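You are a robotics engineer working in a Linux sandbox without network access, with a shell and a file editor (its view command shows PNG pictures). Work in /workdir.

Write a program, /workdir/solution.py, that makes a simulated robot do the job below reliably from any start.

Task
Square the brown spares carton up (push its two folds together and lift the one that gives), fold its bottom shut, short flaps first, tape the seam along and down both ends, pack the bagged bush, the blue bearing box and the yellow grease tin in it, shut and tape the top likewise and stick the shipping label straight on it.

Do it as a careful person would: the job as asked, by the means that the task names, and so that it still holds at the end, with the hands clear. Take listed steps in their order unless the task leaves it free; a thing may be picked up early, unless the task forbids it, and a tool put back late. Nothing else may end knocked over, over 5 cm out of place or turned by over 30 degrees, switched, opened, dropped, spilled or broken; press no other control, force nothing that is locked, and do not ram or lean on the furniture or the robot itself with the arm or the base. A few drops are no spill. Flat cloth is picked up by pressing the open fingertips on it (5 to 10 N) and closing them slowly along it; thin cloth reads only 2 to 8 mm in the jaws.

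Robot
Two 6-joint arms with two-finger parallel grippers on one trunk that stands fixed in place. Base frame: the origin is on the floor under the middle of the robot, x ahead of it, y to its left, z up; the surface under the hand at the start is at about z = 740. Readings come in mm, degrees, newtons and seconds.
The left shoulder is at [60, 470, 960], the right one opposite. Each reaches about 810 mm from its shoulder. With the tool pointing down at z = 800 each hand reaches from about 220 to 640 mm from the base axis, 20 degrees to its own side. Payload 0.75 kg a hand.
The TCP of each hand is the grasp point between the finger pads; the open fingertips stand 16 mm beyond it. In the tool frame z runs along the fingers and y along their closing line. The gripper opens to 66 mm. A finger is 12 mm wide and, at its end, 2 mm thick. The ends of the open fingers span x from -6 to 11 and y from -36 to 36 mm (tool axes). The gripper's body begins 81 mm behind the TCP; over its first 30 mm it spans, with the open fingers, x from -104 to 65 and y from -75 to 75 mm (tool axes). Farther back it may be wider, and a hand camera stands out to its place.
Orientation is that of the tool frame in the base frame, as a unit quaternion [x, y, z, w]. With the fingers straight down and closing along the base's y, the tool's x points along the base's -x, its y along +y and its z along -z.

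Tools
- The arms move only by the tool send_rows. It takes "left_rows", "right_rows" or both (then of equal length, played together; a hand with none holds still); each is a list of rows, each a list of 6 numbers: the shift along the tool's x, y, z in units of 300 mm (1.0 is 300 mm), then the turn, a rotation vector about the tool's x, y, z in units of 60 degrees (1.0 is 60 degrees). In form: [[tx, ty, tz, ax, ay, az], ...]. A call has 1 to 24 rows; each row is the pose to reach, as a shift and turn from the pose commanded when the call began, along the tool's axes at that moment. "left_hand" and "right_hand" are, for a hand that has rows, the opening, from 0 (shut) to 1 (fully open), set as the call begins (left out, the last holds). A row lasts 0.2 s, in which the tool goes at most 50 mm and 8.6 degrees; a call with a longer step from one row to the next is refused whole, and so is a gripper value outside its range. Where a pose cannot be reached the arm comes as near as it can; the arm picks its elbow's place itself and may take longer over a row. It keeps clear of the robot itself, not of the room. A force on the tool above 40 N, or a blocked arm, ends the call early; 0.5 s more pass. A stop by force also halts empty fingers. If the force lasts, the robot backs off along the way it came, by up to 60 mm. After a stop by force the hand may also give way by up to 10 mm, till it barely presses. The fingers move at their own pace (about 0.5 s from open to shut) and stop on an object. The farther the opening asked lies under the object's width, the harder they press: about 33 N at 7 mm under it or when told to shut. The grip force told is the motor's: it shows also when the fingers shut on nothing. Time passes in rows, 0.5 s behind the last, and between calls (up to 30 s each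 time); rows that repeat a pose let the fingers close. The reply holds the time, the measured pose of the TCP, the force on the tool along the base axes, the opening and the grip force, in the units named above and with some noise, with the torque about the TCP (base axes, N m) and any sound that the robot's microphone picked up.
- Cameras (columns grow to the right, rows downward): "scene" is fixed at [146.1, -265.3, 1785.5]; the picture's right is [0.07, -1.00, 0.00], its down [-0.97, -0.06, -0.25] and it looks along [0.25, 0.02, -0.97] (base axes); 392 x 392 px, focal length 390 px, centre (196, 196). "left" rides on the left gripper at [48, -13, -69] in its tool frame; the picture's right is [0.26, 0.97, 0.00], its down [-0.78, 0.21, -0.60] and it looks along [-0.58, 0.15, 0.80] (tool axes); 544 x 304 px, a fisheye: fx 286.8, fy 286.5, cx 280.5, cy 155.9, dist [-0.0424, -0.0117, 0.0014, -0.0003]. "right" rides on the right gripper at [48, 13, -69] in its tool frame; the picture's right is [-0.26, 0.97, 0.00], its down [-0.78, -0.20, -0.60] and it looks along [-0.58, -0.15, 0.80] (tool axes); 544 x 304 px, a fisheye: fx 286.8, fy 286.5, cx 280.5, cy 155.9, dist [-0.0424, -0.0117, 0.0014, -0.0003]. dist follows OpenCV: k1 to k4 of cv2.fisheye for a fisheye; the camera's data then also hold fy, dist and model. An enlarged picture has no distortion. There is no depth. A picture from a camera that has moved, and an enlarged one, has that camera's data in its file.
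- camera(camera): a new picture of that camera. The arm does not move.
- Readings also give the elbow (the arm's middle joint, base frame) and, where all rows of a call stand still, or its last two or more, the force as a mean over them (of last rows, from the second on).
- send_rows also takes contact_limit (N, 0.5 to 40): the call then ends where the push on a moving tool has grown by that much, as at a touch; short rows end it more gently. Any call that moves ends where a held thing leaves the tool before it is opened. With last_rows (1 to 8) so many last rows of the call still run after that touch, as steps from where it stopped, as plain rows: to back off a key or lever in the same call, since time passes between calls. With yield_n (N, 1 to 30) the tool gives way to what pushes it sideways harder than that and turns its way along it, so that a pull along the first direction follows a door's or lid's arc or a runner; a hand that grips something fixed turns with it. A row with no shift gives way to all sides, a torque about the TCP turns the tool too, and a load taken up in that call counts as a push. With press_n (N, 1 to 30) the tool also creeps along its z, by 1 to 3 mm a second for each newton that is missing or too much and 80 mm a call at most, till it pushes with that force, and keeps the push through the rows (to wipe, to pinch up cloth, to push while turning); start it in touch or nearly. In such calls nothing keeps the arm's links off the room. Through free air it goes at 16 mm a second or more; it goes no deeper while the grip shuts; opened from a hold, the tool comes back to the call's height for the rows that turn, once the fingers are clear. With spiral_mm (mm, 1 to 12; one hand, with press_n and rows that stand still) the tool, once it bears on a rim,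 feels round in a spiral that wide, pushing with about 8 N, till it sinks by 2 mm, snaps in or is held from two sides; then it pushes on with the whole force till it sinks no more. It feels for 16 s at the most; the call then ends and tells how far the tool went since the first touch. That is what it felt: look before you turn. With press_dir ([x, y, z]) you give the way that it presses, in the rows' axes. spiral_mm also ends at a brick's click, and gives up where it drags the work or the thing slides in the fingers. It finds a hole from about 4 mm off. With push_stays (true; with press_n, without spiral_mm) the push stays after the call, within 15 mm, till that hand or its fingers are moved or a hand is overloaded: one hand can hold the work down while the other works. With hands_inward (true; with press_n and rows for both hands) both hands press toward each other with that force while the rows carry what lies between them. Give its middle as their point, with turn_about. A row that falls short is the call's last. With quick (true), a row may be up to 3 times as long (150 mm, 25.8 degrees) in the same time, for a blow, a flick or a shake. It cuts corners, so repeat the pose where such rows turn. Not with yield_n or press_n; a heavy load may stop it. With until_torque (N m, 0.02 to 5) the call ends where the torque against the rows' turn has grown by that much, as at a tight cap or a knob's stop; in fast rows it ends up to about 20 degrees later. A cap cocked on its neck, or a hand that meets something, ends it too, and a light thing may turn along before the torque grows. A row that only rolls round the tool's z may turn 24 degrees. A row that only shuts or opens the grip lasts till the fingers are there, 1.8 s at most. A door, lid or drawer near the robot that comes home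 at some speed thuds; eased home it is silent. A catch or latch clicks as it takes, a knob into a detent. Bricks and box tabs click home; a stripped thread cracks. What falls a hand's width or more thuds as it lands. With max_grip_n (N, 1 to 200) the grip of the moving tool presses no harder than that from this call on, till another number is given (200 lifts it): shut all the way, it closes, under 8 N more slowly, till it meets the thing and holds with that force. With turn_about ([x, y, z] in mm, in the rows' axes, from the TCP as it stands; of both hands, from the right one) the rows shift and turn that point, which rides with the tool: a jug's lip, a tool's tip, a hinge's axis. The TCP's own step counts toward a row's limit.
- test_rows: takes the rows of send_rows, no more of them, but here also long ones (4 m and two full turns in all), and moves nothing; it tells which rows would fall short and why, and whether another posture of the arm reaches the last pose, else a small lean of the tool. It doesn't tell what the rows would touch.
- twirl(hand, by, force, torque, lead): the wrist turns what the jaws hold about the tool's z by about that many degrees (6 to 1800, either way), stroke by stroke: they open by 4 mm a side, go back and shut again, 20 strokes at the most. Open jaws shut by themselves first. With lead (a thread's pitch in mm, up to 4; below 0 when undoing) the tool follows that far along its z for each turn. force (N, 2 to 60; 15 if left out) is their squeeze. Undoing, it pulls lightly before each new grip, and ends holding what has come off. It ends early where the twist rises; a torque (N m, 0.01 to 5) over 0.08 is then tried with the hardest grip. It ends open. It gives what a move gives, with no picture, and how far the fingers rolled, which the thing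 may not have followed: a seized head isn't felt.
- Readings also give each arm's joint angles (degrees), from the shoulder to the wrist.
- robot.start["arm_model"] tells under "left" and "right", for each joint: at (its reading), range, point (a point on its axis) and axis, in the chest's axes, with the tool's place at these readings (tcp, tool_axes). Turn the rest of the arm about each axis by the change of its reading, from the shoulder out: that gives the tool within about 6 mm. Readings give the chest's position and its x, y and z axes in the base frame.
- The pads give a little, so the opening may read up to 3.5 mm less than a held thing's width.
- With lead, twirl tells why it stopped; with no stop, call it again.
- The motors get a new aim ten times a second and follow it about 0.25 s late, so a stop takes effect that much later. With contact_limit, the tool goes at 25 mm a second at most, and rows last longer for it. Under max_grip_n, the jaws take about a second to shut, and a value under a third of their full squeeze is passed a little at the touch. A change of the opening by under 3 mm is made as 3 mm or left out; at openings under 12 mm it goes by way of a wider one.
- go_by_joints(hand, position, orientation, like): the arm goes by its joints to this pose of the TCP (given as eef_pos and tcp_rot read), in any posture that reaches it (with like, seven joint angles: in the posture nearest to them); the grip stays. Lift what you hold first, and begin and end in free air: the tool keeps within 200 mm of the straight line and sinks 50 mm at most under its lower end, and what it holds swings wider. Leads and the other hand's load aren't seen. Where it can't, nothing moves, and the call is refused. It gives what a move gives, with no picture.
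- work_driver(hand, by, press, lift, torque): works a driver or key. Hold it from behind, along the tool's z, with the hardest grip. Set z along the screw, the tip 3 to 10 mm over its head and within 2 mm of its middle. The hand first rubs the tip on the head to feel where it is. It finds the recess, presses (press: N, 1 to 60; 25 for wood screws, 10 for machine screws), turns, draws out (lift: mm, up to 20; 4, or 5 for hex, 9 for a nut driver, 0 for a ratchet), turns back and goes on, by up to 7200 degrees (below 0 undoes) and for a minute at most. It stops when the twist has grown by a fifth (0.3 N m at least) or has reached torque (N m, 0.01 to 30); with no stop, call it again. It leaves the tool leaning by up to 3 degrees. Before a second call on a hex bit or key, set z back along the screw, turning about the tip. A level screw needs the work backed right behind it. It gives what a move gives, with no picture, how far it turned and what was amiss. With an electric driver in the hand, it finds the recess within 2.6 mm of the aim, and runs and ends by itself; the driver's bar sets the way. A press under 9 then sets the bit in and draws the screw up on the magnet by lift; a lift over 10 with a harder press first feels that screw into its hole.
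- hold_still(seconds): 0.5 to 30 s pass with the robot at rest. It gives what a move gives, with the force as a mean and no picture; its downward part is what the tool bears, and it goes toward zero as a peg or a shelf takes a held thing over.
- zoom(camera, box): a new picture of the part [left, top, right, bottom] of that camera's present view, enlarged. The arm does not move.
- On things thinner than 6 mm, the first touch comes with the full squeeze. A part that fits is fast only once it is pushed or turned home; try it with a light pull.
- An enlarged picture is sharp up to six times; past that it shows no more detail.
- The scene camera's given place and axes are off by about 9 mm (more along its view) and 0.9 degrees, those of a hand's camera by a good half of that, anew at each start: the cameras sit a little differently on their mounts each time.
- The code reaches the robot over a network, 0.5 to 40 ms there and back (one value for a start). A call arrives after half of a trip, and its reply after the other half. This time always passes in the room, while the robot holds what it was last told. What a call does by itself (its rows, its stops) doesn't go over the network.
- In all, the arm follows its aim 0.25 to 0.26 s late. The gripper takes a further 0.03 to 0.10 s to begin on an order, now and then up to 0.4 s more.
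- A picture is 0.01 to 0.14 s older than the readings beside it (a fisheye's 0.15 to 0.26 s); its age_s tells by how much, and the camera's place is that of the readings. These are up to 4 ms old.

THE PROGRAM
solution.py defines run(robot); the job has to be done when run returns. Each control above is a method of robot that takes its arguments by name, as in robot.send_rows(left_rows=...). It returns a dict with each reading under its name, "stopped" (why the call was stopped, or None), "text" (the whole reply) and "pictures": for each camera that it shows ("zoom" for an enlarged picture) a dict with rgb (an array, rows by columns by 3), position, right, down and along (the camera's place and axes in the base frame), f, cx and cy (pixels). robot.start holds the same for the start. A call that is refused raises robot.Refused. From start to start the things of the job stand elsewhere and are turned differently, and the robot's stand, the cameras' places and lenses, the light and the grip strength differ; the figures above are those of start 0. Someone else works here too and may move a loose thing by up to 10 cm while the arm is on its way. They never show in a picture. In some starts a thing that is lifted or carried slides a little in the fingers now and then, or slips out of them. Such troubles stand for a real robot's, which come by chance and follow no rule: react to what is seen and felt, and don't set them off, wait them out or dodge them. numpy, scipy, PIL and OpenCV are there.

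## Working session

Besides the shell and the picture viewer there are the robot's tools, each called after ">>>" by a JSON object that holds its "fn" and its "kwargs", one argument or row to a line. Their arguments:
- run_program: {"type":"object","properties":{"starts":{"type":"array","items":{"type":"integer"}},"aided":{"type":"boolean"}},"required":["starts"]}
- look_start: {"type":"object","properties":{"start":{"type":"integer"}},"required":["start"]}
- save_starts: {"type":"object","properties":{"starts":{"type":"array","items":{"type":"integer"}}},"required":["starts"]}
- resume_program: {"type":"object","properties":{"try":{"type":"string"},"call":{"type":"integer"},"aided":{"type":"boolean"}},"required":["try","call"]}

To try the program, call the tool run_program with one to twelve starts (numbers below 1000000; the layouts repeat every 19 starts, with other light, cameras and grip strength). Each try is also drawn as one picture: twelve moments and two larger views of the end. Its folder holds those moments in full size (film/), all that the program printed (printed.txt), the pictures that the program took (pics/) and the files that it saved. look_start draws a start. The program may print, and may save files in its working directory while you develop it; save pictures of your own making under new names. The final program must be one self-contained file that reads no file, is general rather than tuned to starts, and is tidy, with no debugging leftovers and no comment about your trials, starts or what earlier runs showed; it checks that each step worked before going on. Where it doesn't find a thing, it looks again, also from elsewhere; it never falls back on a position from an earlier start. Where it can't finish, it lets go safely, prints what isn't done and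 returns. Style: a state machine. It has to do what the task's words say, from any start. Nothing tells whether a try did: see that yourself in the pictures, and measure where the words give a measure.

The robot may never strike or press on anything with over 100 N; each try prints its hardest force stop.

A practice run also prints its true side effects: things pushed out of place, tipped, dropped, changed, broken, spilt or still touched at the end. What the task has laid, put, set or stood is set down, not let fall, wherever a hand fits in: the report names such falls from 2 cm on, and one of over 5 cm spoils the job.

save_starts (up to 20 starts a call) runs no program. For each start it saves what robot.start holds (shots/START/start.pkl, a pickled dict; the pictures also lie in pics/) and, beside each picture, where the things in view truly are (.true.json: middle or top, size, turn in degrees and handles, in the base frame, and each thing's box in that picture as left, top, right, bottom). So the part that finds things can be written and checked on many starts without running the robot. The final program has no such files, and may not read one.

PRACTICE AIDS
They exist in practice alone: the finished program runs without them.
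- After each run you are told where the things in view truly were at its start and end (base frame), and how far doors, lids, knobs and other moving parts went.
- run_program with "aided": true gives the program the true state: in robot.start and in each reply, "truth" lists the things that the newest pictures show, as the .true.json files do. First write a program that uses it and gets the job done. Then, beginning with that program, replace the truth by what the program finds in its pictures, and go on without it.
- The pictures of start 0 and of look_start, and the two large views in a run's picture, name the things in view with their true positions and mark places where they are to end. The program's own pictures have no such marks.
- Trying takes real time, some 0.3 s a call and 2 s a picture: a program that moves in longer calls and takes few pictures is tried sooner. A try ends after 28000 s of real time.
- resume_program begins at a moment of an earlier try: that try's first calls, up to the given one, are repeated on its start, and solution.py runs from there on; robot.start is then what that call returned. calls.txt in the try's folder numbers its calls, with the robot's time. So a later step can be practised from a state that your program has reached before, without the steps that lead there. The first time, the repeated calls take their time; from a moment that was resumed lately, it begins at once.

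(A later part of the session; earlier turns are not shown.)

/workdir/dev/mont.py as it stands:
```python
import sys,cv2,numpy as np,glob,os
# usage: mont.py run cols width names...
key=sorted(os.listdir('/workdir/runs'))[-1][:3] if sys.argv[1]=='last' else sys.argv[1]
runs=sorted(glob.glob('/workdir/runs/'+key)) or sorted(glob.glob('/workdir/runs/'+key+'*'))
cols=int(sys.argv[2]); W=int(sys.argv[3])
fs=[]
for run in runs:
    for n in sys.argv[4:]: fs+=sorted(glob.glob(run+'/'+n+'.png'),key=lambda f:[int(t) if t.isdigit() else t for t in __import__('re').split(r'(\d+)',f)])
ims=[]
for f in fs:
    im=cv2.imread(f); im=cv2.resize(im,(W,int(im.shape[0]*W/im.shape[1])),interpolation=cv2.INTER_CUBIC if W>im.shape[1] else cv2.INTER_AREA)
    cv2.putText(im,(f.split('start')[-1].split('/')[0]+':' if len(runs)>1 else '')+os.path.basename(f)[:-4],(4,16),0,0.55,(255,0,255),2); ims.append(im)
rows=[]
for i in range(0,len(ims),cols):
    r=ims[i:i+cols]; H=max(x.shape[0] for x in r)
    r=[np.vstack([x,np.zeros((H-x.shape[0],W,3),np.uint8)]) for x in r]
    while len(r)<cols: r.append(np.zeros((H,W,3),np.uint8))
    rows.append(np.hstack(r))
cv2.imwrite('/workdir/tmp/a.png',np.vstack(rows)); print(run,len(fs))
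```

```bash
cd /workdir; cat dev/p3_see.py dev/p4_cal.py
```

```text
# ---------------------------------------------------------------- pictures

LENS = {hand: facing(V(47.8, 12.8 * s, -69.4), V(-0.578, -0.153 * s, 0.802), V(-0.775, -0.206 * s, -0.597))
        for hand, s in SIGN.items()}


def remount(on_tool, mount):
    return shift(*(on_tool[:3, 3] + mount[:3])) @ turn(*mount[3:]) @ shift(*-on_tool[:3, 3]) @ on_tool


def opened(mask, size=3):
    return cv2.morphologyEx(mask.astype(np.uint8), cv2.MORPH_OPEN, np.ones((size, size), np.uint8)) > 0


def grown(mask, size):
    return cv2.dilate(mask.astype(np.uint8), np.ones((size, size), np.uint8)) > 0


def crossings(score, where, most):
    """Some of the sub-pixel places at which the score changes its sign."""
    found = []
    for axis in (0, 1):
        after = np.roll(score, -1, axis)
        hit = where & (score * after < 0)
        hit[-1, :] = hit[:, -1] = False
        y, x = np.nonzero(hit)
        t = score[hit] / (score[hit] - after[hit])
        found.append(np.c_[x + t * axis, y + t * (1 - axis)] + 0.5)
    return np.random.default_rng(0).permutation(np.vstack(found))[:most]


class View:
    """A picture with its camera."""

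    def __init__(self, data):
        self.rgb = data['rgb']
        self.pose = shift(*data['position'])
        self.pose[:3, :3] = Rotation.from_matrix(np.column_stack([data[k] for k in ('right', 'down', 'along')])).as_matrix()
        self.f = V(data['f'], data.get('fy', data['f']))
        self.centre = V(data['cx'], data['cy'])
        self.dist = data.get('dist')

    def bend(self, angle):
        return 1 + sum(k * angle ** (2 * i + 2) for i, k in enumerate(self.dist))

    def project(self, points):
        p = apply(inv(self.pose), points)
        if self.dist is None:
            return self.centre + self.f * p[..., :2] / p[..., 2:]
        r = norm(p[..., :2], axis=-1, keepdims=True) + 1e-9
        angle = np.arctan2(r, p[..., 2:])
        return self.centre + self.f * p[..., :2] / r * angle * self.bend(angle)

    def rays(self, pixels):
        """Unit directions of pixels in the camera's own axes."""
        xy = (np.asarray(pixels, float) - self.centre) / self.f
        r = norm(xy, axis=-1, keepdims=True) + 1e-9
        angle = np.arctan(r)
        if self.dist is not None:
            for _ in range(9):
                angle = r / self.bend(np.minimum(angle, 1.4))
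        return np.concatenate([xy / r * np.sin(angle), np.cos(angle)], -1)

    def on_level(self, pixels, z):
        d = self.rays(pixels) @ self.pose[:3, :3].T
        return self.pose[:3, 3] + d * (z - self.pose[2, 3]) / d[..., 2:]

    def colours(self):
        """Smoothed picture, its log ratios of red and of blue to green, and its green."""
        image = cv2.GaussianBlur(self.rgb.astype(np.float32), (0, 0), 0.7) + 2
        return image, np.log(image[..., 0] / image[..., 1]), np.log(image[..., 2] / image[..., 1]), image[..., 1]

    def card_and_mat(self):
        _, red, blue, level = self.colours()
        card = (red > 0.08) & (red < 0.45) & (blue < -0.22) & (blue > -0.68) & (level > 50)
        mat = (red < -0.17) & (blue < -0.05) & (blue > -0.5) & (level > 35)
        return opened(card), opened(mat)

    def card_outline(self, most=400):
        """Rays to the places where card meets the green mat."""
        card, mat = self.card_and_mat()
        image = self.colours()[0]
        return self.rays(crossings(image[..., 0] - 0.97 * image[..., 1], grown(card, 7) & grown(mat, 7), most))


def outside(rays, quads):
    """Angle by which each ray from the origin misses the union of the quads; below 0 inside."""
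    normals = np.cross(quads, np.roll(quads, -1, 1))
    normals /= norm(normals, axis=2, keepdims=True) + 1e-12
    middle = quads.mean(1)
    middle /= norm(middle, axis=1, keepdims=True)
    normals *= -np.sign(np.einsum('qed,qd->qe', normals, middle))[..., None]
    by_edges = (rays @ normals.reshape(-1, 3).T).reshape(len(rays), len(quads), 4).max(2)
    spread = np.arccos(np.einsum('qed,qd->qe', quads / norm(quads, axis=2, keepdims=True), middle).min(1).clip(-1, 1))
    return np.maximum(by_edges, np.arccos((rays @ middle.T).clip(-1, 1)) - spread).min(1)


def slopes(function, x, step=1e-3):
    value = function(x)
    return value, np.column_stack([(function(x + d) - value) / step for d in step * np.eye(len(x))])


def robust_fit(misses, spread, widest=16.0):
    """Parameters of about this spread that make most misses (px) vanish; their covariance; the share that fits."""
    x, spread = np.zeros(len(spread)), np.asarray(spread, float)
    for scale in np.geomspace(widest, 0.5, 6):
        for _ in range(6):
            e, J = slopes(lambda v: misses(v * spread), x)
            weight = 60 / max(len(e), 1) / (scale ** 2 + e ** 2)
            H = J.T @ (J * weight[:, None]) + np.eye(len(x))
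            change = np.linalg.solve(H, J.T @ (weight * e) + x)
            x = x - change
            if np.abs(J @ change).max(initial=0) < 0.15 * scale:
                break
    return x * spread, inv(H) * np.outer(spread, spread), np.sum(np.abs(e) < 1.2) / max(len(e), 1)


# ---------------------------------------------------------------- the carton's shape

LENGTH, WIDTH, CARD, FLAP = 240.0, 170.0, 3.7, 86.0
HALF_HEIGHT = (46.8, 50.8)  # of the short and of the long walls


def panels(angle=90.0, top=(0, 0, 0, 0), bottom=(0, 0, 0, 0)):
    """Both faces of all walls and flaps: x runs along the seam, z to the top; sides left, back, right, front."""
    across = WIDTH * V(-cos(angle), sin(angle), 0)
    corners = [X * LENGTH / 2 * i + across / 2 * j for i, j in ((1, -1), (1, 1), (-1, 1), (-1, -1))]
    quads = []
    for side in range(4):
        a, b = corners[side], corners[(side + 1) % 4]
        along = unit(b - a)
        out, up = V(along[1], -along[0], 0), Z * HALF_HEIGHT[side % 2]
        for face in (0, CARD):
            quads.append(np.array([a - up, b - up, b + up, a + up]) + out * face)
            for end, fold in ((1, top[side]), (-1, bottom[side])):
                hinge = end * up + out * CARD / 2 + (out * cos(fold) + end * Z * sin(fold)) * (face - CARD / 2)
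                p, q, reach = a + 3 * along + hinge, b - 3 * along + hinge, FLAP * (end * Z * cos(fold) - out * sin(fold))
                quads.append([p, q, q + reach, p + reach])
    return np.array(quads)


def lying(x, y, yaw, angle):
    """Pose of the carton that lies on its front wall, whose middle is at x, y; yaw is the way to its top."""
    return shift(x, y, TABLE + CARD) @ turn(z=yaw) @ facing((0, 0, 0), X, Z) @ shift(*V(-cos(angle), sin(angle), 0) * WIDTH / 2)


# ---------------------------------------------------------------- calibration on the flat carton

FLAT = 2.0  # the flat carton's corner angle
FINGER = V([8, 33, 16], [-2, 33, 16], [-13, 33, -24], [18, 50, -24])  # outline of an open finger's end


def flat_carton(view):
    """Where the flat carton lies in a picture from above: x, y and yaw as in lying()."""
    card = view.card_and_mat()[0]
    labels, count = ndimage.label(grown(card, 3))
    if not count:
        return None
    rows, columns = np.nonzero(card & (labels == np.bincount(labels[card]).argmax()))
    points = view.on_level(np.c_[columns, rows] + 0.5, TABLE + 9)[:, :2]
    middle, size, yaw = cv2.minAreaRect(points.astype(np.float32))
    yaw = wrap(yaw + 90 * (size[0] > size[1]), 180)
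    if abs(max(size) - LENGTH - WIDTH) > 35 or abs(min(size) - 2 * (FLAP + HALF_HEIGHT[1])) > 30:
        return None
    guess = V(middle[0] - sin(yaw) * WIDTH / 2, middle[1] + cos(yaw) * WIDTH / 2, yaw)
    rays, shape = view.card_outline(), panels(FLAT)
    change, _, share = robust_fit(lambda v: outside(rays, apply(inv(view.pose) @ lying(*guess + v, FLAT), shape))
                                  * view.f[0], (10, 10, 3))
    return guess + change


def camera_by_carton(view, carton):
    """The camera's pose that explains the flat carton's outline, and its covariance; None if none does."""
    rays, quads = view.card_outline(), apply(carton, panels(FLAT))
    change, cover, share = robust_fit(lambda v: outside(rays, apply(inv(view.pose @ small(v)), quads)) * view.f[0],
                                      (25, 25, 25, 4, 4, 4), 30)
    return (view.pose @ small(change), cover) if share > 0.65 and len(rays) > 150 else None


def fingertip_rays(views):
    """Rays to the middle of each open fingertip, from pictures that show them against changing things."""
    view = views[0]
    level = cv2.GaussianBlur(np.percentile([v.rgb.max(2) for v in views], 75, axis=0).astype(np.float32), (0, 0), 0.6)
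    low, high = cv2.erode(level, np.ones((5, 5))), cv2.dilate(level, np.ones((5, 5)))
    rays = view.rays(crossings(level - (low + high) / 2, (high > 1.7 * low) & (high > low + 30), 9000))
    found = []
    for side in (1, -1):
        quad = apply(inv(view.on_tool), FINGER * V(1, side, 1))
        change = np.zeros(3)
        for cone, widest in ((11, 12), (6, 2)):
            near = rays[rays @ unit(quad[:2].mean(0) + change) > cos(cone)]
            step, _, share = robust_fit(lambda v: outside(near, quad[None] + change + v) * view.f[0], (4, 4, 2), widest)
            change = change + step
        if share > 0.6:
            found.append((FINGER[:2].mean(0) * V(1, side, 1), unit(quad[:2].mean(0) + change)))
    return found


def adjust(rig, place, scene, sights, tips):
    """Fit the arms' errors, the cameras' mounts and the carton's place to all that was seen; returns that place."""
    arm_spread = [1.5, 1, 1, 4, 3, 3, 3, 3, 3, 0.35, 0.35, 0.35, 4, 4, 3]
    spread = V(*arm_spread, *arm_spread, 12, 12, 15, 1, 1, 1, 30, 30, 3)
    whiten = {}
    for hand in HANDS:
        for i, (view, _, cover) in enumerate(sights[hand]):
            play = slopes(lambda d: local(view.pose, forward(hand, view.joints + d) @ view.on_tool), np.zeros(6))[1]
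            whiten[hand, i] = inv(np.linalg.cholesky(cover + 0.04 * play @ play.T + np.diag([1, 1, 1, .01, .01, .01])))
    seat = View(rig.scene_given).pose

    def misses(v):
        x = v * spread
        moved = lying(*place + x[36:], FLAT) @ inv(lying(*place, FLAT))
        out = [v, np.linalg.solve(np.linalg.cholesky(scene[2]),
                                  local(moved @ scene[1], seat @ small(x[30:36]) @ inv(seat) @ scene[0]))]
        for hand, errors in zip(HANDS, x[:30].reshape(2, -1)):
            offset, mount, base = np.split(errors, [6, 12])
            for i, (view, seen, _) in enumerate(sights[hand]):
                lens = remount(view.on_tool, mount)
                expected = shift(*base) @ forward(hand, view.joints + offset) @ lens
                out.append(whiten[hand, i] @ local(moved @ seen, expected))
            out += [(unit(apply(inv(remount(LENS[hand], mount)), point)) - ray) / 0.005 for point, ray in tips[hand]]
        return np.concatenate(out)

    fit = least_squares(misses, np.zeros(len(spread)), loss='soft_l1', f_scale=2, ftol=1e-3)
    x = fit.x * spread
    for hand, errors in zip(HANDS, x[:30].reshape(2, -1)):
        rig.arm[hand].offset, rig.arm[hand].mount, rig.arm[hand].base = np.split(errors, [6, 12])
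    rig.scene_mount = x[30:36]
    return place + x[36:], fit.cost


def viewpoints(arm, target, count=7):
    """Poses in widely different postures from which the hand's camera sees the target."""
    chance, found = np.random.default_rng(0), []
    for _ in range(2000):
        lean, side, roll, distance = chance.uniform([0, 0, -130, 280], [65, 360, 130, 520])
        T = turn(lean * cos(side), lean * sin(side)) @ turn(z=roll) @ DOWN
        sight = T[:3, :3] @ unit(LENS[arm.hand][:3, 2] + V(0.25, 0, 0.1))
        T[:3, 3] = target - sight * distance - apply(T, LENS[arm.hand][:3, 3])
        q = arm.solve(T, room=8)
        if q is not None and sight[2] < -0.5 and q[4] > 15 and T[2, 3] > 910 and 250 < T[0, 3] < 500:
            wrist = links(arm.hand, q)[2][:3, 3]
            if wrist[2] > 1030 and wrist[0] > 200:
                found.append((q, T, distance))
    found = [c[:2] for c in sorted(found, key=lambda c: c[2])[:35]]
    chosen = found[:1]
    while 0 < len(chosen) < min(count, len(found)):
        chosen.append(max(found, key=lambda c: min(norm((c[0] - q) * V(2, 2, 2, 1, 1, 0.5)) for q, _ in chosen)))
    return [T for _, T in sorted(chosen, key=lambda c: c[0][5])]


PARK = {'left': shift(280, 470, 1050) @ DOWN, 'right': shift(170, -720, 1050) @ DOWN}


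def calibrate(rig):
    """Learn how the arms and cameras truly sit; returns the flat carton's place."""
    for arm in rig.arm.values():
        arm.offset, arm.mount, arm.base = np.zeros(6), np.zeros(6), np.zeros(3)
    rig.scene_mount = np.zeros(6)
    for hand in HANDS:
        rig.jump(hand, PARK[hand])
    place = flat_carton(rig.see('scene'))
    if place is None:
        raise Trouble('the flat carton is not in view')
    middle = lying(*place, FLAT)[:3, 3]
    view = rig.look(middle, 600)
    place = flat_carton(view)
    scene = place is not None and camera_by_carton(view, lying(*place, FLAT))
    if not scene:
        raise Trouble('the carton does not look flat')
    sights, tips = {}, {}
    for hand in HANDS:
        views = []
        for T in viewpoints(rig.arm[hand], middle):
            rig.jump(hand, T)
            rig.stay([hand], 1)
            views.append(rig.see(hand))
        rig.jump(hand, PARK[hand])
        fits = [camera_by_carton(v, lying(*place, FLAT)) for v in views]
        sights[hand] = [(v, *fit) for v, fit in zip(views, fits) if fit]
        if len(sights[hand]) < 5:
            raise Trouble(f'the {hand} camera did not make out the carton')
        tips[hand] = fingertip_rays(views)
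    again = outside(rig.look(middle, 600).card_outline(), apply(inv(scene[0]) @ lying(*place, FLAT), panels(FLAT)))
    if np.mean(np.abs(again) < 0.002) < 0.6:
        raise Trouble('the carton was moved')
    place, cost = adjust(rig, place, (view.pose, *scene), sights, tips)
    say('CAL', place, 'cost', round(cost), [(len(sights[h]), len(tips[h])) for h in HANDS], *[np.r_[a.offset, a.base, a.mount[:3]] for a in rig.arm.values()])  # DEV
    return place
```

```bash
cd /workdir; cat dev/p5_plan.py dev/p6_act.py dev/p7_pack.py
```

```text
# ---------------------------------------------------------------- keeping clear of things

HULL = V([0, 60, -96, 17], [0, -60, -96, 17], [0, 28, -97, 23], [0, -28, -97, 23], [0, 0, -135, 32], [0, 0, -168, 33], [0, 0, -200, 38],
         [-70, 0, -135, 24], [-40, 0, -135, 20], [48, 0, -75, 20],
         *[(-92, y, z, 13) for y in (10, -10) for z in (-117, -153)])  # the hand as balls: x, y, z, radius


def block(pose, *size):
    """An obstacle: a box about this pose."""
    return inv(pose), V(*size) / 2


FIXED = [block(shift(400, 0, TABLE - 500), 3000, 3000, 1000), block(shift(-72, 0, 800), 500, 1300, 64)]


def gaps(balls, blocks):
    """Distance from the nearest of the balls to each block."""
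    out = []
    for frame, half in blocks:
        p = np.abs(apply(frame, balls[:, :3])) - half
        out.append((norm(np.maximum(p, 0), axis=1) + np.minimum(p.max(1), 0) - balls[:, 3]).min())
    return np.array(out)


def hand_hull(tool, opening=66, tips=True):
    fingers = [(2, side * (opening / 2 + radius * 0.6), z, radius) for side in (1, -1)
               for z, radius in ((8, 6), (-10, 9), (-32, 14), (-58, 19))[2 - 2 * tips:]]
    balls = np.vstack([HULL, fingers])
    balls[:, :3] = apply(tool, balls[:, :3])
    return balls


def hull(arm, q, opening=66, tips=False):
    """Balls that fill the forearm and the hand at these joint readings."""
    _, elbow, fore, _, tool = links(arm.hand, q + arm.offset)
    forearm = np.c_[np.linspace(elbow[:3, 3], fore[:3, 3], 6), np.full(6, 38)]
    load = np.c_[apply(tool, arm.load[:, :3]), arm.load[:, 3]][:len(arm.load) * tips]
    return np.vstack([hand_hull(tool, opening, tips), forearm, load]) + np.r_[arm.base, 0]


def apart(some, others):
    return (norm(some[:, None, :3] - others[:, :3], axis=2) - some[:, None, 3] - others[:, 3]).min()


def dense(way, step=35, swing=10):
    out = [way[0]]
    for A, B in zip(way, way[1:]):
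        leg = local(A, B)
        count = int(max(norm(leg[:3]) / step, norm(leg[3:]) / swing)) + 1
        out += [A @ small(leg * j / count) for j in range(1, count + 1)]
    return out


def rate(arm, way, blocks, opening=66, start=None):
    """How awkward the way is in the arm's best posture for it, and the joints at its start."""
    way, best = dense(way), (np.inf, None)
    for first in [q - arm.offset for q in inverse(arm.hand, shift(*-arm.base) @ way[0])] if start is None else [start]:
        path = [first]
        for T in way:
            path.append(arm.solve(T, path[-1], 4))
            if path[-1] is None:
                break
        else:
            path = np.array(path[1:])
            room = gaps(np.vstack([hull(arm, q, opening) for q in path]), FIXED + blocks).min()
            jolt = np.abs(np.diff(path, axis=0)).max(initial=0)
            cost = (2 * jolt + 2 * max(0, 25 - np.abs(path[:, 4]).min()) + max(0, 20 - min(map(margin, path)))
                    + 2 * max(0, 32 - path[:, 2].min()) + 0.05 * np.abs(path[:, 3:]).mean(0).sum() + 4 * max(0, 20 - room))
            if room > 0 and jolt < 45 and cost < best[0]:
                best = cost, path[0]
    return best


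def choose(arm, make, options, blocks=(), opening=66):
    """The option whose way make(*option) is least awkward; its cost; the joints at the way's start."""
    (cost, q), option = min(((rate(arm, make(*option), list(blocks), opening), option) for option in options),
                            key=lambda entry: entry[0][0])
    if q is None:
        raise Trouble(f'the {arm.hand} arm finds no clear way to do it')
    say('CHOSE', arm.hand, V(*option), round(cost), q.round())  # DEV
    return option, cost, q


def choose_both(rig, make, options, blocks, openings):
    """The least awkward ways make(hand, *option) on which the hands keep apart; the joints at their starts."""
    rated = {}
    for hand in HANDS:
        ways = [make(hand, *option) for option in options[hand]]
        rated[hand] = [(*rate(rig.arm[hand], way, list(blocks), openings[hand]), way, option)
                       for way, option in zip(ways, options[hand])]
    best = np.inf, None
    for pair in itertools.product(*([entry for entry in rated[hand] if entry[1] is not None] for hand in HANDS)):
        left, right = pair[0][2], pair[1][2]
        room = min(apart(hand_hull(left[min(i, len(left) - 1)], openings['left']), hand_hull(right[min(i, len(right) - 1)], openings['right']))
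                   for i in range(max(len(left), len(right))))
        cost = pair[0][0] + pair[1][0] + 3 * max(0, 20 - room)
        if room > 3 and cost < best[0]:
            best = cost, pair, room
    if best[1] is None:
        raise Trouble('the arms find no clear way to do it')
    say('CHOSE', *[(V(*e[3]), round(e[0]), e[1].round()) for e in best[1]], 'room', round(best[2]))  # DEV
    return ({hand: entry[i] for hand, entry in zip(HANDS, best[1])} for i in (2, 1))


def travel(rig, hand, T, q, blocks):
    """Go through free air to the pose T with the joints q, by way of higher places where needed."""
    arm = rig.arm[hand]
    other = hull(rig.arm[HANDS[hand == 'left']], rig.arm[HANDS[hand == 'left']].read, tips=True)
    blocks = FIXED + list(blocks)

    def room(a, b):
        balls = np.vstack([hull(arm, a + (b - a) * t, rig.width(hand), True)
                           for t in np.linspace(0, 1, int(np.abs(b - a).max() / 8) + 3)[1:-1]])
        return min(gaps(balls, blocks).min(), apart(balls, other))

    def raised(p, by):
        return V(p[0], max(p[1] - by, -60), *p[2:])

    here, park = arm.goal, arm.solve(PARK[hand], V(0, 0, 90, 0, 90, 0))
    routes = [[q]] + [[raised(p, by), q] for by in (15, 30) for p in (here, q)]
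    routes += [[raised(here, by), raised(q, by), q] for by in (15, 30, 45)] + [[park, q], [raised(here, 30), park, raised(q, 30), q]]
    best = None
    for route in routes:
        least = min(room(a, b) for a, b in zip([here] + route, route))
        if best is None or least > best[0] + 3:
            best = least, route
        if least > 20:
            break
    if best[0] < 0:
        raise Trouble(f'the {hand} arm finds no clear way there')
    for p in best[1]:
        rig.jump(hand, shift(*arm.base) @ forward(hand, p + arm.offset), p)

# ---------------------------------------------------------------- handling the carton
# A stance is a pose on the table under the carton's middle: x across the seam, y along it to the left.

SIDE = {'left': 1, 'right': -1}
END = LENGTH / 2 + CARD  # from the middle to an end wall's outer face
NO_PUSH = np.zeros(3)


def tips_at(point, along, closing):
    """The pose whose fingertips have their middle at the point."""
    return facing(point, along, closing) @ shift(-3, 0, -16)


def carton_block(stance, height, depth=WIDTH + 2 * CARD):
    return block(stance @ shift(z=height / 2), depth, 2 * END, height)


def turn_carton(rig, start, end, extents, angle, spot, blocks):
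    """Squeeze the carton by its end walls, turn it about its length and set it down.

    The right hand's two fingertips turn it; the left hand's shut fingers roll along as its bearing.
    start and end are level poses at its body's middle; extents are its least and greatest x and z from there."""
    corners = V(*[(x, 0, z) for x in extents[:2] for z in extents[2:]])
    shares = np.linspace(0, 1, int(abs(angle) / 15) + 1)
    swing = local(start, end)[5]
    frames = []
    for t in shares:
        T = turn(z=bearing(start[:2, 0]) + swing * t) @ turn(y=angle * t)
        T[:2, 3] = start[:2, 3] * (1 - t) + end[:2, 3] * t
        T[2, 3] = TABLE + 20 + 10 * sin(180 * t) - apply(T, corners)[:, 2].min()
        frames.append(T)
    frames = [start] + frames + [end @ turn(y=angle)]
    shares = np.r_[0, shares, 1]

    def whole(hand, way):
        before, after = (shift(*frames[i][:3, 1] * SIDE[hand] * 25) @ way[i] for i in (0, -1))
        return [shift(z=70) @ before, before] + way + [after, shift(z=70) @ after]

    def bearing_way(lean, aside, roll):
        hand = turn(z=bearing(start[:2, 0]) + swing / 2 + aside) @ facing((0, 0, -2), V(0, -cos(lean), -sin(lean)), X)
        return whole('left', [shift(*apply(T, V(spot[0], END + 3 * sin(lean), spot[1]))) @ hand @ turn(z=roll - angle * t) @ shift(-3, 0, -16)
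                              for T, t in zip(frames, shares)])

    def turning_way(roll, first, last, flip):
        leans = first + (last - first) * shares
        return whole('right', [T @ tips_at(V(spot[0], -END - 5 * abs(sin(lean)), spot[1]),
                                           Y * cos(lean) - V(sin(roll), 0, cos(roll)) * sin(lean), flip * V(cos(roll), 0, -sin(roll)))
                               for T, lean in zip(frames, leans)])

    if abs(angle) > 135:
        turnings = [(roll, first, -last, flip) for roll in (0, -15, 15) for first, last in ((15, 25), (25, 30)) for flip in (1, -1)]
    else:
        turnings = [(roll * np.sign(angle), lean, lean, flip) for roll in (-30, -45, -60) for lean in (15, 23, 30) for flip in (1, -1)]
    bearings = [(lean, aside, roll) for lean in (22, 30) for aside in (0, -15) for roll in range(0, 360, 45)]
    openings = {'left': 0, 'right': 50}
    carton = block(start @ shift((extents[0] + extents[1]) / 2, 0, (extents[2] + extents[3]) / 2),
                   extents[1] - extents[0], 2 * END, extents[3] - extents[2])
    ways, joints = {}, {}
    for hand, make, options in (('left', bearing_way, bearings), ('right', turning_way, turnings)):
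        option, _, joints[hand] = choose(rig.arm[hand], make, options, blocks, openings[hand])
        ways[hand] = make(*option)
    for hand in HANDS:
        travel(rig, hand, ways[hand][0], joints[hand], blocks + [carton])

    def squeeze(T, force):
        return {hand: -SIDE[hand] * force * T[:3, 1] for hand in HANDS}

    rig.move({hand: ways[hand][1] for hand in HANDS}, grip=openings)
    rig.move({hand: ways[hand][2] for hand in HANDS}, step=8)
    rig.stay(HANDS, 4, push=squeeze(start, 14))
    show(rig, 'squeeze')  # DEV
    rig.move({hand: ways[hand][3:-3] for hand in HANDS}, step=16, swing=4.5, push=squeeze(end, 14))
    show(rig, 'turned'); pic(rig, 't'); walls(rig); say('   want', apply(frames[-2], V([0, 121.85, 0], [0, -121.85, 0])).ravel())  # DEV
    rig.move({hand: shift(z=-2) @ ways[hand][-3] for hand in HANDS}, step=6)
    rig.stay(HANDS, 2, push=squeeze(end, 0))
    rig.move({hand: ways[hand][-2:] for hand in HANDS}, step=20)


def short_flap(hand, hinge, fold, radius):
    """A point on a short flap's outer face, and the way into that face."""
    s = SIDE[hand]
    normal = V(0, s * cos(fold), sin(fold))
    return V(0, s * (LENGTH / 2 - radius * sin(fold)), hinge + radius * cos(fold)) + CARD * normal, -normal


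def fold_short_flaps(rig, stance, hinge, blocks):
    """Lay both short flaps over at once, so that their pushes cancel."""
    folds, ways = (-15, 10, 30, 50, 70, 90), {}
    for hand in HANDS:
        def make(lean, flip):
            s, way = SIDE[hand], []
            for fold in folds:
                point = short_flap(hand, hinge, fold, 70 - fold / 20)[0] + Y * s * 5 * cos(fold) + Z * 5 * sin(lean) * sin(fold)
                way.append(stance @ tips_at(point, V(0, -s * sin(lean), -cos(lean)), flip * s * X))
            return [shift(z=50) @ way[0]] + way + way[-2:1:-1] + [shift(*stance[:3, 1] * s * 30 + Z * 70) @ way[2]]

        option, _, q = choose(rig.arm[hand], make, [(lean, 1) for lean in (30, 40)] + [(lean, -1) for lean in (15, 25, 35)], blocks, 30)
        ways[hand] = make(*option)
        travel(rig, hand, ways[hand][0], q, blocks + [carton_block(stance, hinge + 90)])

    def push(fold, force):
        return {hand: force * stance[:3, :3] @ short_flap(hand, hinge, fold, 0)[1] for hand in HANDS}

    rig.move({hand: ways[hand][1] for hand in HANDS}, grip=dict.fromkeys(HANDS, 30))
    rig.move({hand: ways[hand][2] for hand in HANDS}, step=12, push=push(10, 3))
    rig.move({hand: ways[hand][3:7] for hand in HANDS}, step=13, push=push(90, 4.5))
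    show(rig, 'shorts')  # DEV
    rig.move({hand: ways[hand][7:] for hand in HANDS}, step=30, push=push(0, 0))


def crease_short_flap(rig, stance, hinge, side, blocks):
    """Pinch a short flap against its wall with the right hand, so that it springs back only to level."""
    s = SIDE[side]

    def pose(inner, opening, flip):
        return stance @ tips_at(V(0, inner[1] + s * (opening / 2 + 1), inner[2]), -Z, flip * Y)

    def make(flip):
        points = [short_flap(side, hinge, fold, 54)[0] for fold in (35, 50, 70, 90)]
        way = [pose(point + Z * (35 if i == 0 else 0), 66, flip) for i, point in enumerate(points)]
        way += [pose(V(0, s * (END + gap - opening - 1), hinge - depth), opening, flip)
                for opening, gap, depth in ((66, 4, 15), (48, 3, 26), (30, 1, 28), (11, 0, 28))]
        return way + [way[-2], shift(z=140) @ way[-2]]

    option, _, q = choose(rig.arm['right'], make, [(1,), (-1,)], blocks)
    way = make(*option)
    travel(rig, 'right', way[0], q, blocks + [carton_block(stance, hinge + 40)] + upright_flaps(stance, hinge + 4))
    rig.grip({'right': 66}, 2)
    rig.move({'right': way[1:5]}, step=10, push={'right': -5 * Z})
    show(rig, 'down', ['right'])  # DEV
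    for T, opening, force in zip(way[5:8], (48, 30, 0), (5, 2, 0)):
        rig.move({'right': T}, step=6, grip={'right': opening}, push={'right': -force * Z})
        show(rig, 'pinch', ['right'])  # DEV
    rig.move({'right': way[8:]}, step=20, grip={'right': 40})


def upright_flaps(stance, hinge):
    return [block(stance @ shift(side * (WIDTH + CARD) / 2, 0, hinge + FLAP / 2), CARD, LENGTH - 6, FLAP) for side in (1, -1)]


def long_flap(side, hinge, fold, radius):
    """A point on a long flap's outer face, and the way into that face."""
    normal = V(side * cos(fold), 0, sin(fold))
    return V(side * (WIDTH / 2 - radius * sin(fold)), 0, hinge + radius * cos(fold)) + CARD * normal, -normal


def fold_long_flaps(rig, stance, hinge, blocks):
    """Lay both long flaps over at once; the left hand ends holding both down."""
    openings = dict.fromkeys(HANDS, 0)

    def make(hand, lean, flip):
        s = SIDE[hand]
        points = [long_flap(s, hinge, fold, radius)[0] + V(s * out, 30 - s * 20, 3 * sin(fold)) for fold, radius, out in
                  ((-12, 78, 8), (10, 70, 8), (30, 62, 4), (50, 62, 2), (70, 63, 1), (90, 64, 0))]
        points.insert(0, points[0] + V(0, s * 20, 55))
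        if hand == 'left':
            points += points[5:2:-1] + [V(x, y, hinge + CARD + z) for x, y, z in ((50, 70, 95), (14, 85, 80), (14, 85, 30), (0, 85, 3))]
        return [stance @ tips_at(point, V(0, -s * sin(lean), -cos(lean)), flip * s * X) for point in points]

    options = {'left': [(48, 1), (55, 1)], 'right': [(48, 1), (55, 1)]}
    ways, joints = choose_both(rig, make, options, blocks, openings)
    for hand in HANDS:
        travel(rig, hand, ways[hand][0], joints[hand], blocks + [carton_block(stance, hinge + FLAP)])

    def push(fold, force):
        return {hand: force * stance[:3, :3] @ long_flap(SIDE[hand], hinge, fold, 0)[1] - 5 * cos(fold) * Z for hand in HANDS}

    rig.move({hand: ways[hand][1] for hand in HANDS}, grip=openings)
    rig.move({hand: ways[hand][2] for hand in HANDS}, step=12, push=push(10, 5))
    rig.move({hand: ways[hand][3:5] for hand in HANDS}, step=12, push=push(50, 7))
    rig.move({hand: ways[hand][5:7] for hand in HANDS}, step=12, push=push(90, 8))
    show(rig, 'longs')  # DEV
    rig.move({'left': ways['left'][7:12]}, step=25, push={'left': NO_PUSH})
    rig.move({'left': ways['left'][11:12] * 2 + ways['left'][12:]}, step=12, grip={'left': 66})
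    rig.stay(['left'], 3, push={'left': -10 * Z})
    rig.move({'right': shift(*stance[:3, :3] @ V(-50, -50, 80)) @ rig.aim('right')}, push={'right': NO_PUSH})
    show(rig, 'hold')  # DEV


# ---------------------------------------------------------------- the tape gun
# Its frame lies in the roll's middle: x runs to the roller's end, z is up while it lies on the table.

ROLLER, ROLLER_RADIUS, GUN_WEIGHT = V(104, -60, 0), 12.0, 5.0
GUN = V([0, 0, 0, 60], [95, -50, 0, 35], [-170, -27, 0, 25])  # the gun as balls


def gun_grip(tilt, flip):
    return shift(-72, -27, -11) @ turn(y=-tilt) @ DOWN @ turn(z=flip)


def gun_at(y, z, lean, x=0.0):
    """The gun on its roller in a stance's frame, ready to roll to the left."""
    return shift(x, y, z) @ turn(x=-lean) @ facing((0, 0, 0), -X, -Y) @ shift(*-ROLLER)


def gun_push(gun, grip, force):
    """What the hand exerts to bear the gun and to press its roller with this force."""
    hand = (gun @ grip)[:3, 3]
    torque = np.cross(apply(gun, ROLLER) - hand, force) + np.cross(apply(gun, V(-12, -10, 0)) - hand, GUN_WEIGHT * Z)
    return np.r_[force + GUN_WEIGHT * Z, torque / 1000]


def stroke(top):
    """The roller's way: y, z, the gun's lean."""
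    off = END + ROLLER_RADIUS
    return [(-off - 50, top + 25, 5), (-off - 30, top - 55, 5), (-off, top - 55, 5), (-off, top + 12, 8), (-60, top + 12, 20),
            (20, top + 12, 20), (off, top + 12, 60), (off, top - 60, 60), (off, top - 60, 25), (off + 35, top - 50, 40)]


def take_gun(rig, gun, stance, top, blocks):
    """Pick the gun up in the grip that suits the stroke and bring it to the stroke's start; returns that grip."""
    arm, rated = rig.arm['right'], []
    for grip in [gun_grip(tilt, flip) for tilt in (35, 45) for flip in (180,)]:
        way = [shift(z=150) @ gun @ grip, gun @ grip @ shift(z=-60), gun @ grip]
        first, q = rate(arm, way, blocks, 45)
        second, p = rate(arm, [stance @ gun_at(*point) @ grip for point in stroke(top)], blocks, 22)
        rated.append((first / 2 + second, grip, way, q, p))
    cost, grip, way, q, p = min(rated, key=lambda entry: entry[0])
    if cost == np.inf:
        raise Trouble('no grip on the tape gun suits the stroke')
    say('GUN', [round(min(r[0], 999)) for r in rated], q.round(), p.round())  # DEV
    travel(rig, 'right', way[0], q, blocks + [carton_block(stance, top)])
    rig.move({'right': way[1]}, grip={'right': 48})
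    rig.move({'right': way[2]}, step=10, push={'right': -2 * Z})
    show(rig, 'at', ['right'])  # DEV
    rig.grip({'right': 0}, 6)
    rig.move({'right': shift(z=30) @ way[2]}, step=8, push={'right': gun_push(gun, grip, NO_PUSH)})
    inhand(rig, grip)  # DEV
    start = stance @ gun_at(*stroke(top)[0])
    lifted = shift(z=150) @ way[2]
    upright = facing(V(400, -500, 1100), -Z, lifted[:3, 1])
    swing = (bearing((start @ grip)[:3, 1]) - bearing(upright[:3, 1])) % 360
    rig.move({'right': [lifted, upright]}, step=25, swing=5)
    inhand(rig, grip)  # DEV
    turns = [shift(*upright[:3, 3]) @ turn(z=swing * t) @ shift(*-upright[:3, 3]) @ upright for t in (1 / 3, 2 / 3, 1)]
    rig.move({'right': turns}, swing=6, push={'right': gun_push(turns[-1] @ inv(grip), grip, NO_PUSH)})
    inhand(rig, grip)  # DEV
    rig.move({'right': start @ grip}, step=25, swing=5, push={'right': gun_push(start, grip, NO_PUSH)})
    inhand(rig, grip)  # DEV
    return grip


def corner_hold(stance, top, lift=0.0):
    """The left hand on the far flap's corner, out of the gun's way."""
    head = V(sin(40), cos(40), 0)
    return stance @ tips_at(V(58, 85, top + 3 + lift), -head * sin(58) - Z * cos(58), V(head[1], -head[0], 0))


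class Stroke:
    """The gun's roller, led over a carton by its y, its height over the top and the gun's lean."""

    def __init__(self, rig, stance, top, grip):
        self.rig, self.stance, self.top, self.grip = rig, stance, top, grip

    def go(self, points, force=(0, 0), step=4):
        guns = [self.stance @ gun_at(y, self.top + z, lean) for y, z, lean in points]
        push = gun_push(guns[-1], self.grip, self.stance[:3, :3] @ V(0, *force))
        self.rig.move({'right': [gun @ self.grip for gun in guns]}, step=step, swing=5, push={'right': push})
        say('#', self.rig.robot.n, V(*points[-1]), V(*force), 'roller', self.roller(), 'w', self.rig.width('right'), 'L', apply(inv(self.stance), self.rig.pose('left')[:3, 3]).round())  # DEV

    def roller(self):
        return apply(inv(self.stance) @ self.rig.pose('right') @ inv(self.grip), ROLLER) - self.top * Z

    def felt(self, side):
        """The roller's push on an end wall, from the twist in the wrist."""
        tool = self.rig.pose('right')
        free, pressing = (gun_push(tool @ inv(self.grip), self.grip, -side * force * self.stance[:3, 1])[3:] @ tool[:3, 2]
                          for force in (0, 1))
        return (-V(*self.rig.reading['right_torque']) @ tool[:3, 2] - free) / (pressing - free)

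    def on_wall(self, side, y, heights, lean, push):
        """Roll along an end wall, just hard enough for the tape to stick; returns the push that took."""
        for z in heights:
            for _ in range(4):
                self.go([(y, z, lean)] * 2, (-side * push, 0))
                lack = 5.2 - self.felt(side)
                say('      felt %.1f' % (5.2 - lack))  # DEV
                push = np.clip(push + np.clip(1.2 * lack, -2, 2.5), 2, 15)
                if lack < 0.5:
                    break
        return push


# ---------------------------------------------------------------- the things to pack
# A thing's pose lies under its middle.

ITEMS = {'blue bearing box': (52, 22), 'yellow grease tin': (50, 30), 'bagged bush': (42, 40)}  # width, height
BERTHS = {'blue bearing box': (28, 0), 'yellow grease tin': (-27, -30), 'bagged bush': (-27, 26)}  # clear of the short flaps' sweep


def item_block(name, pose):
    width, height = ITEMS[name]
    return block(pose @ shift(z=height / 2), width, width, height)


def open_carton(stance, height):
    """The walls with their upright flaps, as obstacles."""
    middle = stance @ shift(z=height / 2)
    return [block(middle @ shift(*side * V(x, y)), *size, height) for side in (1, -1)
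            for x, y, size in (((WIDTH + CARD) / 2, 0, (CARD, LENGTH)), (0, (LENGTH + CARD) / 2, (WIDTH, CARD)))]


def item_grip(name, heading, lean):
    height = ITEMS[name][1]
    tips = height / 3
    return turn(z=heading) @ shift(z=(height + tips) / 2) @ turn(y=-lean) @ DOWN @ shift(-3, 0, (height - tips) / 2 - 16)


def plan_carry(arm, name, source, target, depth, blocks):
    """The least awkward ways down to a thing and down to its new place, and the joints at their starts."""
    square = name == 'blue bearing box'
    best = np.inf, None
    for lean in (18, 23, 28) if depth else (0, 15, 30):
        picks = [source @ item_grip(name, heading, lean) for heading in range(0, 360, 90 if square else 45)]
        picks = [[shift(z=90) @ T, T] for T in picks]
        puts = [target @ item_grip(name, heading, lean) for heading in range(0, 360, 15 if depth else 45)]
        puts = [[shift(z=depth + 60) @ T, T] for T in puts]
        pick, put = (min(((*rate(arm, way, blocks), way) for way in ways), key=lambda entry: entry[0]) for ways in (picks, puts))
        if pick[0] + put[0] < best[0]:
            best = pick[0] + put[0], (pick[1:], put[1:])
    say('CARRY', arm.hand, name, round(min(best[0], 999)), *[w[0].round() for w in best[1] or []])  # DEV
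    return best
```

```bash
cd /workdir; cat dev/harness.py; cat dev/mk.sh dev/rep.sh dev/dry.py dev/lib.py
```

```text
# ================= DEV HARNESS
import pickle, base64, traceback, time
np.set_printoptions(precision=1, suppress=True, linewidth=250)
LOG=open('log.txt','w')
def say(*a): print(*a,file=LOG,flush=True)
class Spy:
    def __init__(s,robot,n=0): s.r=robot; s.n=n; s.start=robot.start; s.Refused=robot.Refused; s.truth={t['name']:t for t in robot.start.get('truth') or []}; s.fresh=[]; s.raw=[]; s.t=0
    def __getattr__(s,k):
        f=getattr(s.r,k)
        def call(**kw):
            s.n+=1
            r=f(**kw); s.t=r.get('t',s.t); s.text=r.get('text')
            if r.get('truth'): s.fresh=r['truth']; s.truth.update({t['name']:t for t in r['truth']})
            if r.get('stopped'): say('  STOP #%d'%s.n,r['stopped'][:160])
            for key in r:
                if 'sound' in key and r[key]: say('  SOUND #%d'%s.n,r[key])
            return r
        return call
def pack(o):
    if isinstance(o,(Arm,View)): return ('@',type(o).__name__,pack(o.__dict__))
    if isinstance(o,dict): return {k:pack(v) for k,v in o.items() if k not in('robot','rig')}
    return o
def unpack(o):
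    if isinstance(o,tuple) and len(o)==3 and isinstance(o[0],str) and o[0]=='@':
        x=globals()[o[1]].__new__(globals()[o[1]]); x.__dict__.update(unpack(o[2])); return x
    if isinstance(o,dict): return {k:unpack(v) for k,v in o.items()}
    return o
def save(g,name,state=None):
    pickle.dump((g.robot.n,pack(g.__dict__),pack(state)),open('ck_'+name+'.pkl','wb')); say('CHECKPOINT',name,'call',g.robot.n,'t',g.robot.t)
def begin(robot):
    """returns rig, state (None when starting afresh)"""
    if CK:
        here=V(*robot.start['left_eef_pos'],*robot.start['right_eef_pos'])
        cks=[pickle.loads(base64.b64decode(c)) for c in CK]
        far=lambda c:norm(V(*c[1]['reading']['left_eef_pos'],*c[1]['reading']['right_eef_pos'])-here)
        c=min(cks,key=far)
        if far(c)<5 or robot.start.get('t',0)>1:
            g=Rig.__new__(Rig); g.__dict__.update(unpack(c[1])); g.robot=Spy(robot,c[0]); g.note(robot.start); say('resumed',round(far(c),1)); return g,unpack(c[2])
    return Rig(Spy(robot)),None
def calibrated(g):
    """calibration, from the cache where this start is known"""
    here=V(*g.robot.start['left_eef_pos'],*g.robot.start['right_eef_pos'])
    for sig,S,arms,sm,place in pickle.loads(base64.b64decode(KNOWN)):
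        if norm(sig-here)<1:
            for h in HANDS: g.arm[h].offset,g.arm[h].mount,g.arm[h].base=arms[h]
            g.scene_mount=sm; g.S=S; return place
    g.S=None; place=calibrate(g)
    pickle.dump((here,{h:(a.offset,a.mount,a.base) for h,a in g.arm.items()},g.scene_mount,place),open('cal.pkl','wb'))
    return place
def show(g,tag='',hands=HANDS):
    for h in hands:
        P,A=g.pose(h),g.aim(h)
        say(f'#{g.robot.n} {tag} {h[0]} p',P[:3,3].round().astype(int),'e',P[:3,3]-A[:3,3],rotvec(P@inv(A)),'F',g.force(h).round().astype(int),'w',g.width(h),'q',g.arm[h].read.round().astype(int))
def keep(v,name):
    cv2.imwrite(name+'.png',v.rgb[:,:,::-1]); pickle.dump(pack(v),open(name+'.pkl','wb')); return v
def tr(g,tag=''):
    out=[]
    for t in sorted(g.robot.fresh,key=lambda t:t['name']):
        n=t['name'].replace('brown spares ','').replace('carton ','')
        if 'now' in t: out.append(''.join(w[0] for w in n.split())+f"={t['now']:.0f}")
        elif n in('carton',) or 'tape' in n: out.append(f"{n}@{V(*t['centre']).astype(int)} y{t.get('yaw')} t{t.get('tilt')}")
    say('   TRUTH',tag,' '.join(out))
def run(robot):
    try: main(*begin(robot))
    except Exception: say(traceback.format_exc()); print('EXC')
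def gaze(h,target,direction,dist,y):
    """pose whose camera looks at target along direction"""
    c=LENS[h]; T=facing((0,0,0),direction,y)@inv(facing((0,0,0),c[:3,2],Y))
    T[:3,3]=V(*target)-unit(direction)*dist-T[:3,:3]@c[:3,3]; return T
def zoomat(g,h,point,size):
    v=g.see(h); u=v.project(point); k=min(size/2*v.f[0]/norm(point-v.pose[:3,3]),150)
    u=np.clip(u,k,V(544,304)-k)
    return g.picture(h,g.robot.zoom(camera=h,box=np.r_[u-k,u+k].tolist())['pictures']['zoom'])
def pic(g,name,p=(340,-170,900),size=520):
    v=g.look(V(*p),size); v.truth=g.robot.fresh; keep(v,name); tr(g,name)
def stance(g,guess):
    t={t['name'][20:]:V(*t['centre']) for t in g.robot.fresh if 'centre' in t}
    if not all(k in t for k in ('left wall','right wall')): say('no truth'); return guess
    m=(t['left wall']+t['right wall'])/2; return shift(m[0],m[1],740)@turn(z=bearing(t['left wall']-t['right wall'])-90)
def walls(g):
    say('   WALLS',*[f"{t['name'][20:]}={V(*t['centre'])}" for t in g.robot.fresh if t['name'].endswith('wall') and 'centre' in t])
B=[block(shift(526,80,777),120,118,75),block(shift(261,49,755),50,50,30),block(shift(369,117,760),42,42,40)]
GB=[block(shift(399,-566,769)@turn(z=10),307,125,58)]
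class Tape:
    def __init__(s,g,S,top,H): s.g,s.S,s.top,s.H=g,S,top,H
    def go(s,ps,F=(0,0),step=8):
        g,S,H=s.g,s.S,s.H; Gs=[S@gun_at(p[0],s.top+p[1],*p[2:]) for p in ps]
        g.move({'right':[G@H for G in Gs]},step=step,swing=5,push={'right':gun_push(Gs[-1],H,S[:3,:3]@V(0,*F))})
        say('#',g.robot.n,V(*ps[-1]),'roller',apply(inv(S)@g.pose('right')@inv(H),ROLLER)-s.top*Z,'F',S[:3,:3].T@g.force('right'),'T',S[:3,:3].T@V(*g.reading['right_torque'])*10,'w',g.width('right'),'L',apply(inv(S),g.pose('left')[:3,3]).round(),(S[:3,:3].T@g.force('left')).round())
def inhand(g,H):
    G=g.pose('right')@inv(H)
    for cam in ('scene','right','left'):
        g.look(G[:3,3],400) if cam=='scene' else g.see(cam)
        t=[t for t in g.robot.fresh if 'gun' in t['name']]
        if t:
            t=t[0]; a=apply(inv(G),V(*t['centre']))-V(-38,-10,0); b=apply(inv(G),V(*t['handles'][0]))-V(-131.4,-27,0)
            say('   INHAND',cam,'mid',a,'handle',b,'roller~',a+(a-b)*1.5,'w',g.width('right'),g.reading['right_grasp_force'],'q',g.arm['right'].read.round()); return
    say('   INHAND none',g.width('right'))
def twist(t): return (t.S[:3,:3].T@V(*t.g.reading['right_torque']))[0]
def bear(t,p,s,F,free,push):
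    """s: +1 presses toward +y"""
    lever=(176*cos(p[2])+33*sin(p[2]))/1000
    for _ in range(4):
        t.go([p]*2,(s*push,0)); f=-s*(twist(t)-free)/lever; say('     felt %.1f push %.1f'%(f,push))
        if abs(f-F)<0.3: break
        push+=np.clip(1.3*(F-f),-2,2.5)
    return push,lever
def putback(g,G,H):
    lifted=shift(z=150)@G@H; upright=facing(V(400,-500,1100),-Z,lifted[:3,1])
    swing=(bearing(g.aim('right')[:3,1])-bearing(upright[:3,1]))%360
    turns=[shift(*upright[:3,3])@turn(z=swing*t)@shift(*-upright[:3,3])@upright for t in (1,2/3,1/3,0)]
    g.move({'right':turns[0]},step=25,swing=5,push={'right':gun_push(turns[0]@inv(H),H,NO_PUSH)})
    g.move({'right':turns[1:]},swing=6,push={'right':gun_push(upright@inv(H),H,NO_PUSH)})
    g.move({'right':[lifted,shift(z=35)@G@H]},step=25,swing=5,push={'right':gun_push(G,H,NO_PUSH)}); inhand(g,H)
    g.move({'right':G@H},step=6,push={'right':NO_PUSH}); show(g,'down',['right'])
    g.move({'right':[G@H]*3+[G@H@shift(z=-60),lifted]},step=20,grip={'right':48}); pic(g,'back',G[:3,3],400)
def seewall(g,S,top,name):
    tgt=apply(S,V(0,-124,top-30))
    def make(a,e): return [gaze('right',tgt,S[:3,:3]@V(sin(e),cos(e),-0.7),230,V(cos(a),sin(a),0))@turn(y=8)]
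    o,_,q=choose(g.arm['right'],make,[(a,e) for a in (0,30,180,210) for e in (0,20,40)],B+GB); travel(g,'right',make(*o)[0],q,B+GB+[carton_block(S,top)]); g.grip({'right':66},2)
    keep(zoomat(g,'right',tgt,200),name)
#!/bin/bash
# mk.sh exp.py [checkpoint.pkl ...]
cd /workdir; cat dev/p[0-9]_*.py dev/harness.py > solution.py; X=$1; shift
echo "CK=[" >> solution.py; for c in "$@"; do echo "'$(base64 -w0 $c)'," >> solution.py; done; echo "]" >> solution.py
python3 dev/cache.py >> solution.py; cat $X >> solution.py; python3 -m py_compile solution.py
#!/bin/bash
cd /workdir; rm -f tmp/a.png; N=$(ls runs | tail -1 | cut -c1-3); date; for R in runs/${N}_*; do echo == $R; cat $R/log.txt | cut -c1-${CUT:-220}; done; [ -n "$1" ] && python3 dev/mont.py last "$@"
# dry.py [start] : run solution.py against a kinematic mock
import sys,pickle,base64,os,numpy as np
os.chdir('/workdir/tmp'); ns={'__name__':'x'}; exec(compile(open('/workdir/solution.py').read(),'solution.py','exec'),ns); globals().update({k:v for k,v in ns.items() if k!='__name__'})
S=int(sys.argv[1]); st=pickle.load(open(f'/workdir/shots/{S}/start.pkl','rb'))
import json
TR={}
for c in ('left','right','scene'): TR.update({t['name']:t for t in json.load(open(f'/workdir/shots/{S}/pics/000_{c}.true.json'))['things']})
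class Mock:
    class Refused(Exception): pass
    def __init__(s):
        s.start=dict(st,truth=list(TR.values())); s.t=0
        if CK:
            c=pickle.loads(base64.b64decode(CK[int(sys.argv[2]) if len(sys.argv)>2 else 0])); s.start.update(c[1]['reading']); s.q={h:c[1]['arm'][h][2]['sent'].copy() for h in HANDS}
        else: s.q={h:np.delete(V(*st[h+'_joint angles']),2) for h in HANDS}
        s.worst={h:(999,None) for h in HANDS}; s.n=0
    def rep(s,**k):
        r={'t':s.t,'stopped':None,'text':'','pictures':dict(st['pictures'],zoom=st['pictures']['scene'])}; s.n+=1
        for h in HANDS:
            r[h+'_joint angles']=np.insert(s.q[h]+sag(s.q[h]),2,0).tolist(); r[h+'_force']=[0,0,0]; r[h+'_torque']=[0,0,0]; r[h+'_grip_width']=20; r[h+'_eef_pos']=forward(h,s.q[h])[:3,3]
        return r
    def send_rows(s,**k):
        for h in HANDS:
            if h+'_rows' in k:
                T0=forward(h,s.q[h]); n=len(k[h+'_rows'])
                for r in k[h+'_rows']:
                    q=min(inverse(h,T0@small(V(*r)*np.repeat([300,60],3))),key=lambda q:np.abs(q-s.q[h]).sum())
                    if np.abs(q-s.q[h]).max()>22: print('  BIG STEP',s.n,h,s.q[h].round(),q.round())
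                    s.q[h]=q
        s.t+=0.2*n+0.5; return s.rep()
    def go_by_joints(s,hand,like,**k): s.q[hand]=np.delete(V(*like),2); s.t+=2.5; return s.rep()
    def __getattr__(s,k): return lambda **kw:s.rep()
m=Mock(); ns['run'](m); ns['LOG'].close(); L=open('log.txt').read().splitlines()
print('\n'.join(l[:170] for l in L if 'TRUTH' not in l and (len(sys.argv)>3 or not l.startswith(('#','  '))or 'File' in l))); print('t',round(m.t),'calls',m.n)
import glob,pickle,json,time,os,sys
for f in sorted(glob.glob('/workdir/dev/p[0-9]_*.py')): exec(compile(open(f).read(),f,'exec'))
np.set_printoptions(precision=1, suppress=True, linewidth=200)
say=print
h_=open('/workdir/dev/harness.py').read(); exec(h_[h_.index('def pack'):h_.index('def save')])
def load(f): return unpack(pickle.load(open(f,'rb')))
def truth(s):
    T={}
    for c in ('left','right','scene'): T.update({t['name']:t for t in json.load(open(f'/workdir/shots/{s}/pics/000_{c}.true.json'))['things']})
    return T
def trueplace(T):
    for n,off in (('left wall',V(0,35)),('back wall',V(0,-170))):
        t=T.get('brown spares carton '+n)
        if t:
            yaw=bearing(-V(*t['axis'])); return V(*(V(*t['centre'][:2])-turn(z=yaw)[:2,:2]@off),yaw)
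def ortho(v,z,x0,x1,y0,y1,k=3,T=np.eye(4)):
    xs=np.arange(x0,x1,1/k); ys=np.arange(y1,y0,-1/k)
    P=np.stack([*np.meshgrid(xs,ys),np.full((len(ys),len(xs)),z)],-1)
    u=v.project(apply(T,P)).astype(np.float32)-0.5
    im=cv2.remap(v.rgb[:,:,::-1],u[...,0],u[...,1],cv2.INTER_CUBIC).copy()
    for x in range(int(np.ceil(x0/20))*20,x1,20):
        cv2.line(im,(int((x-x0)*k),0),(int((x-x0)*k),8),(255,255,255)); cv2.putText(im,str(x),(int((x-x0)*k)-10,20),0,0.33,(255,255,255))
        for y in range(int(np.ceil(y0/20))*20,y1,20):
            cv2.circle(im,(int((x-x0)*k),int((y1-y)*k)),1,(255,255,255),-1)
    for y in range(int(np.ceil(y0/20))*20,y1,20): cv2.putText(im,str(y),(0,int((y1-y)*k)+4),0,0.33,(255,255,255))
    return im
def why(arm,way,blocks,opening=66):
    way=dense(way); out=[]
    for first in inverse(arm.hand,way[0]):
        path=[first]
        for i,T in enumerate(way):
            q=arm.solve(T,path[-1],-90)
            if q is None: out.append('reach@%d/%d'%(i,len(way))); break
            path.append(q)
        else:
            path=np.array(path[1:]); G=np.array([gaps(hull(arm,q,opening),FIXED+blocks) for q in path]); i,j=np.unravel_index(G.argmin(),G.shape)
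            m=np.minimum(path-LIMITS[:,0],LIMITS[:,1]-path); a,b=np.unravel_index(m.argmin(),m.shape)
            out.append('room %.0f(b%d@%d/%d) jolt %.0f marg %.0f(q%d@%d) q5 %.0f q3 %.0f'%(G.min(),j,i,len(way),np.abs(np.diff(path,axis=0)).max(),m.min(),b+1,a,np.abs(path[:,4]).min(),path[:,2].min()))
    return ' | '.join(out) or 'reach@0'
```

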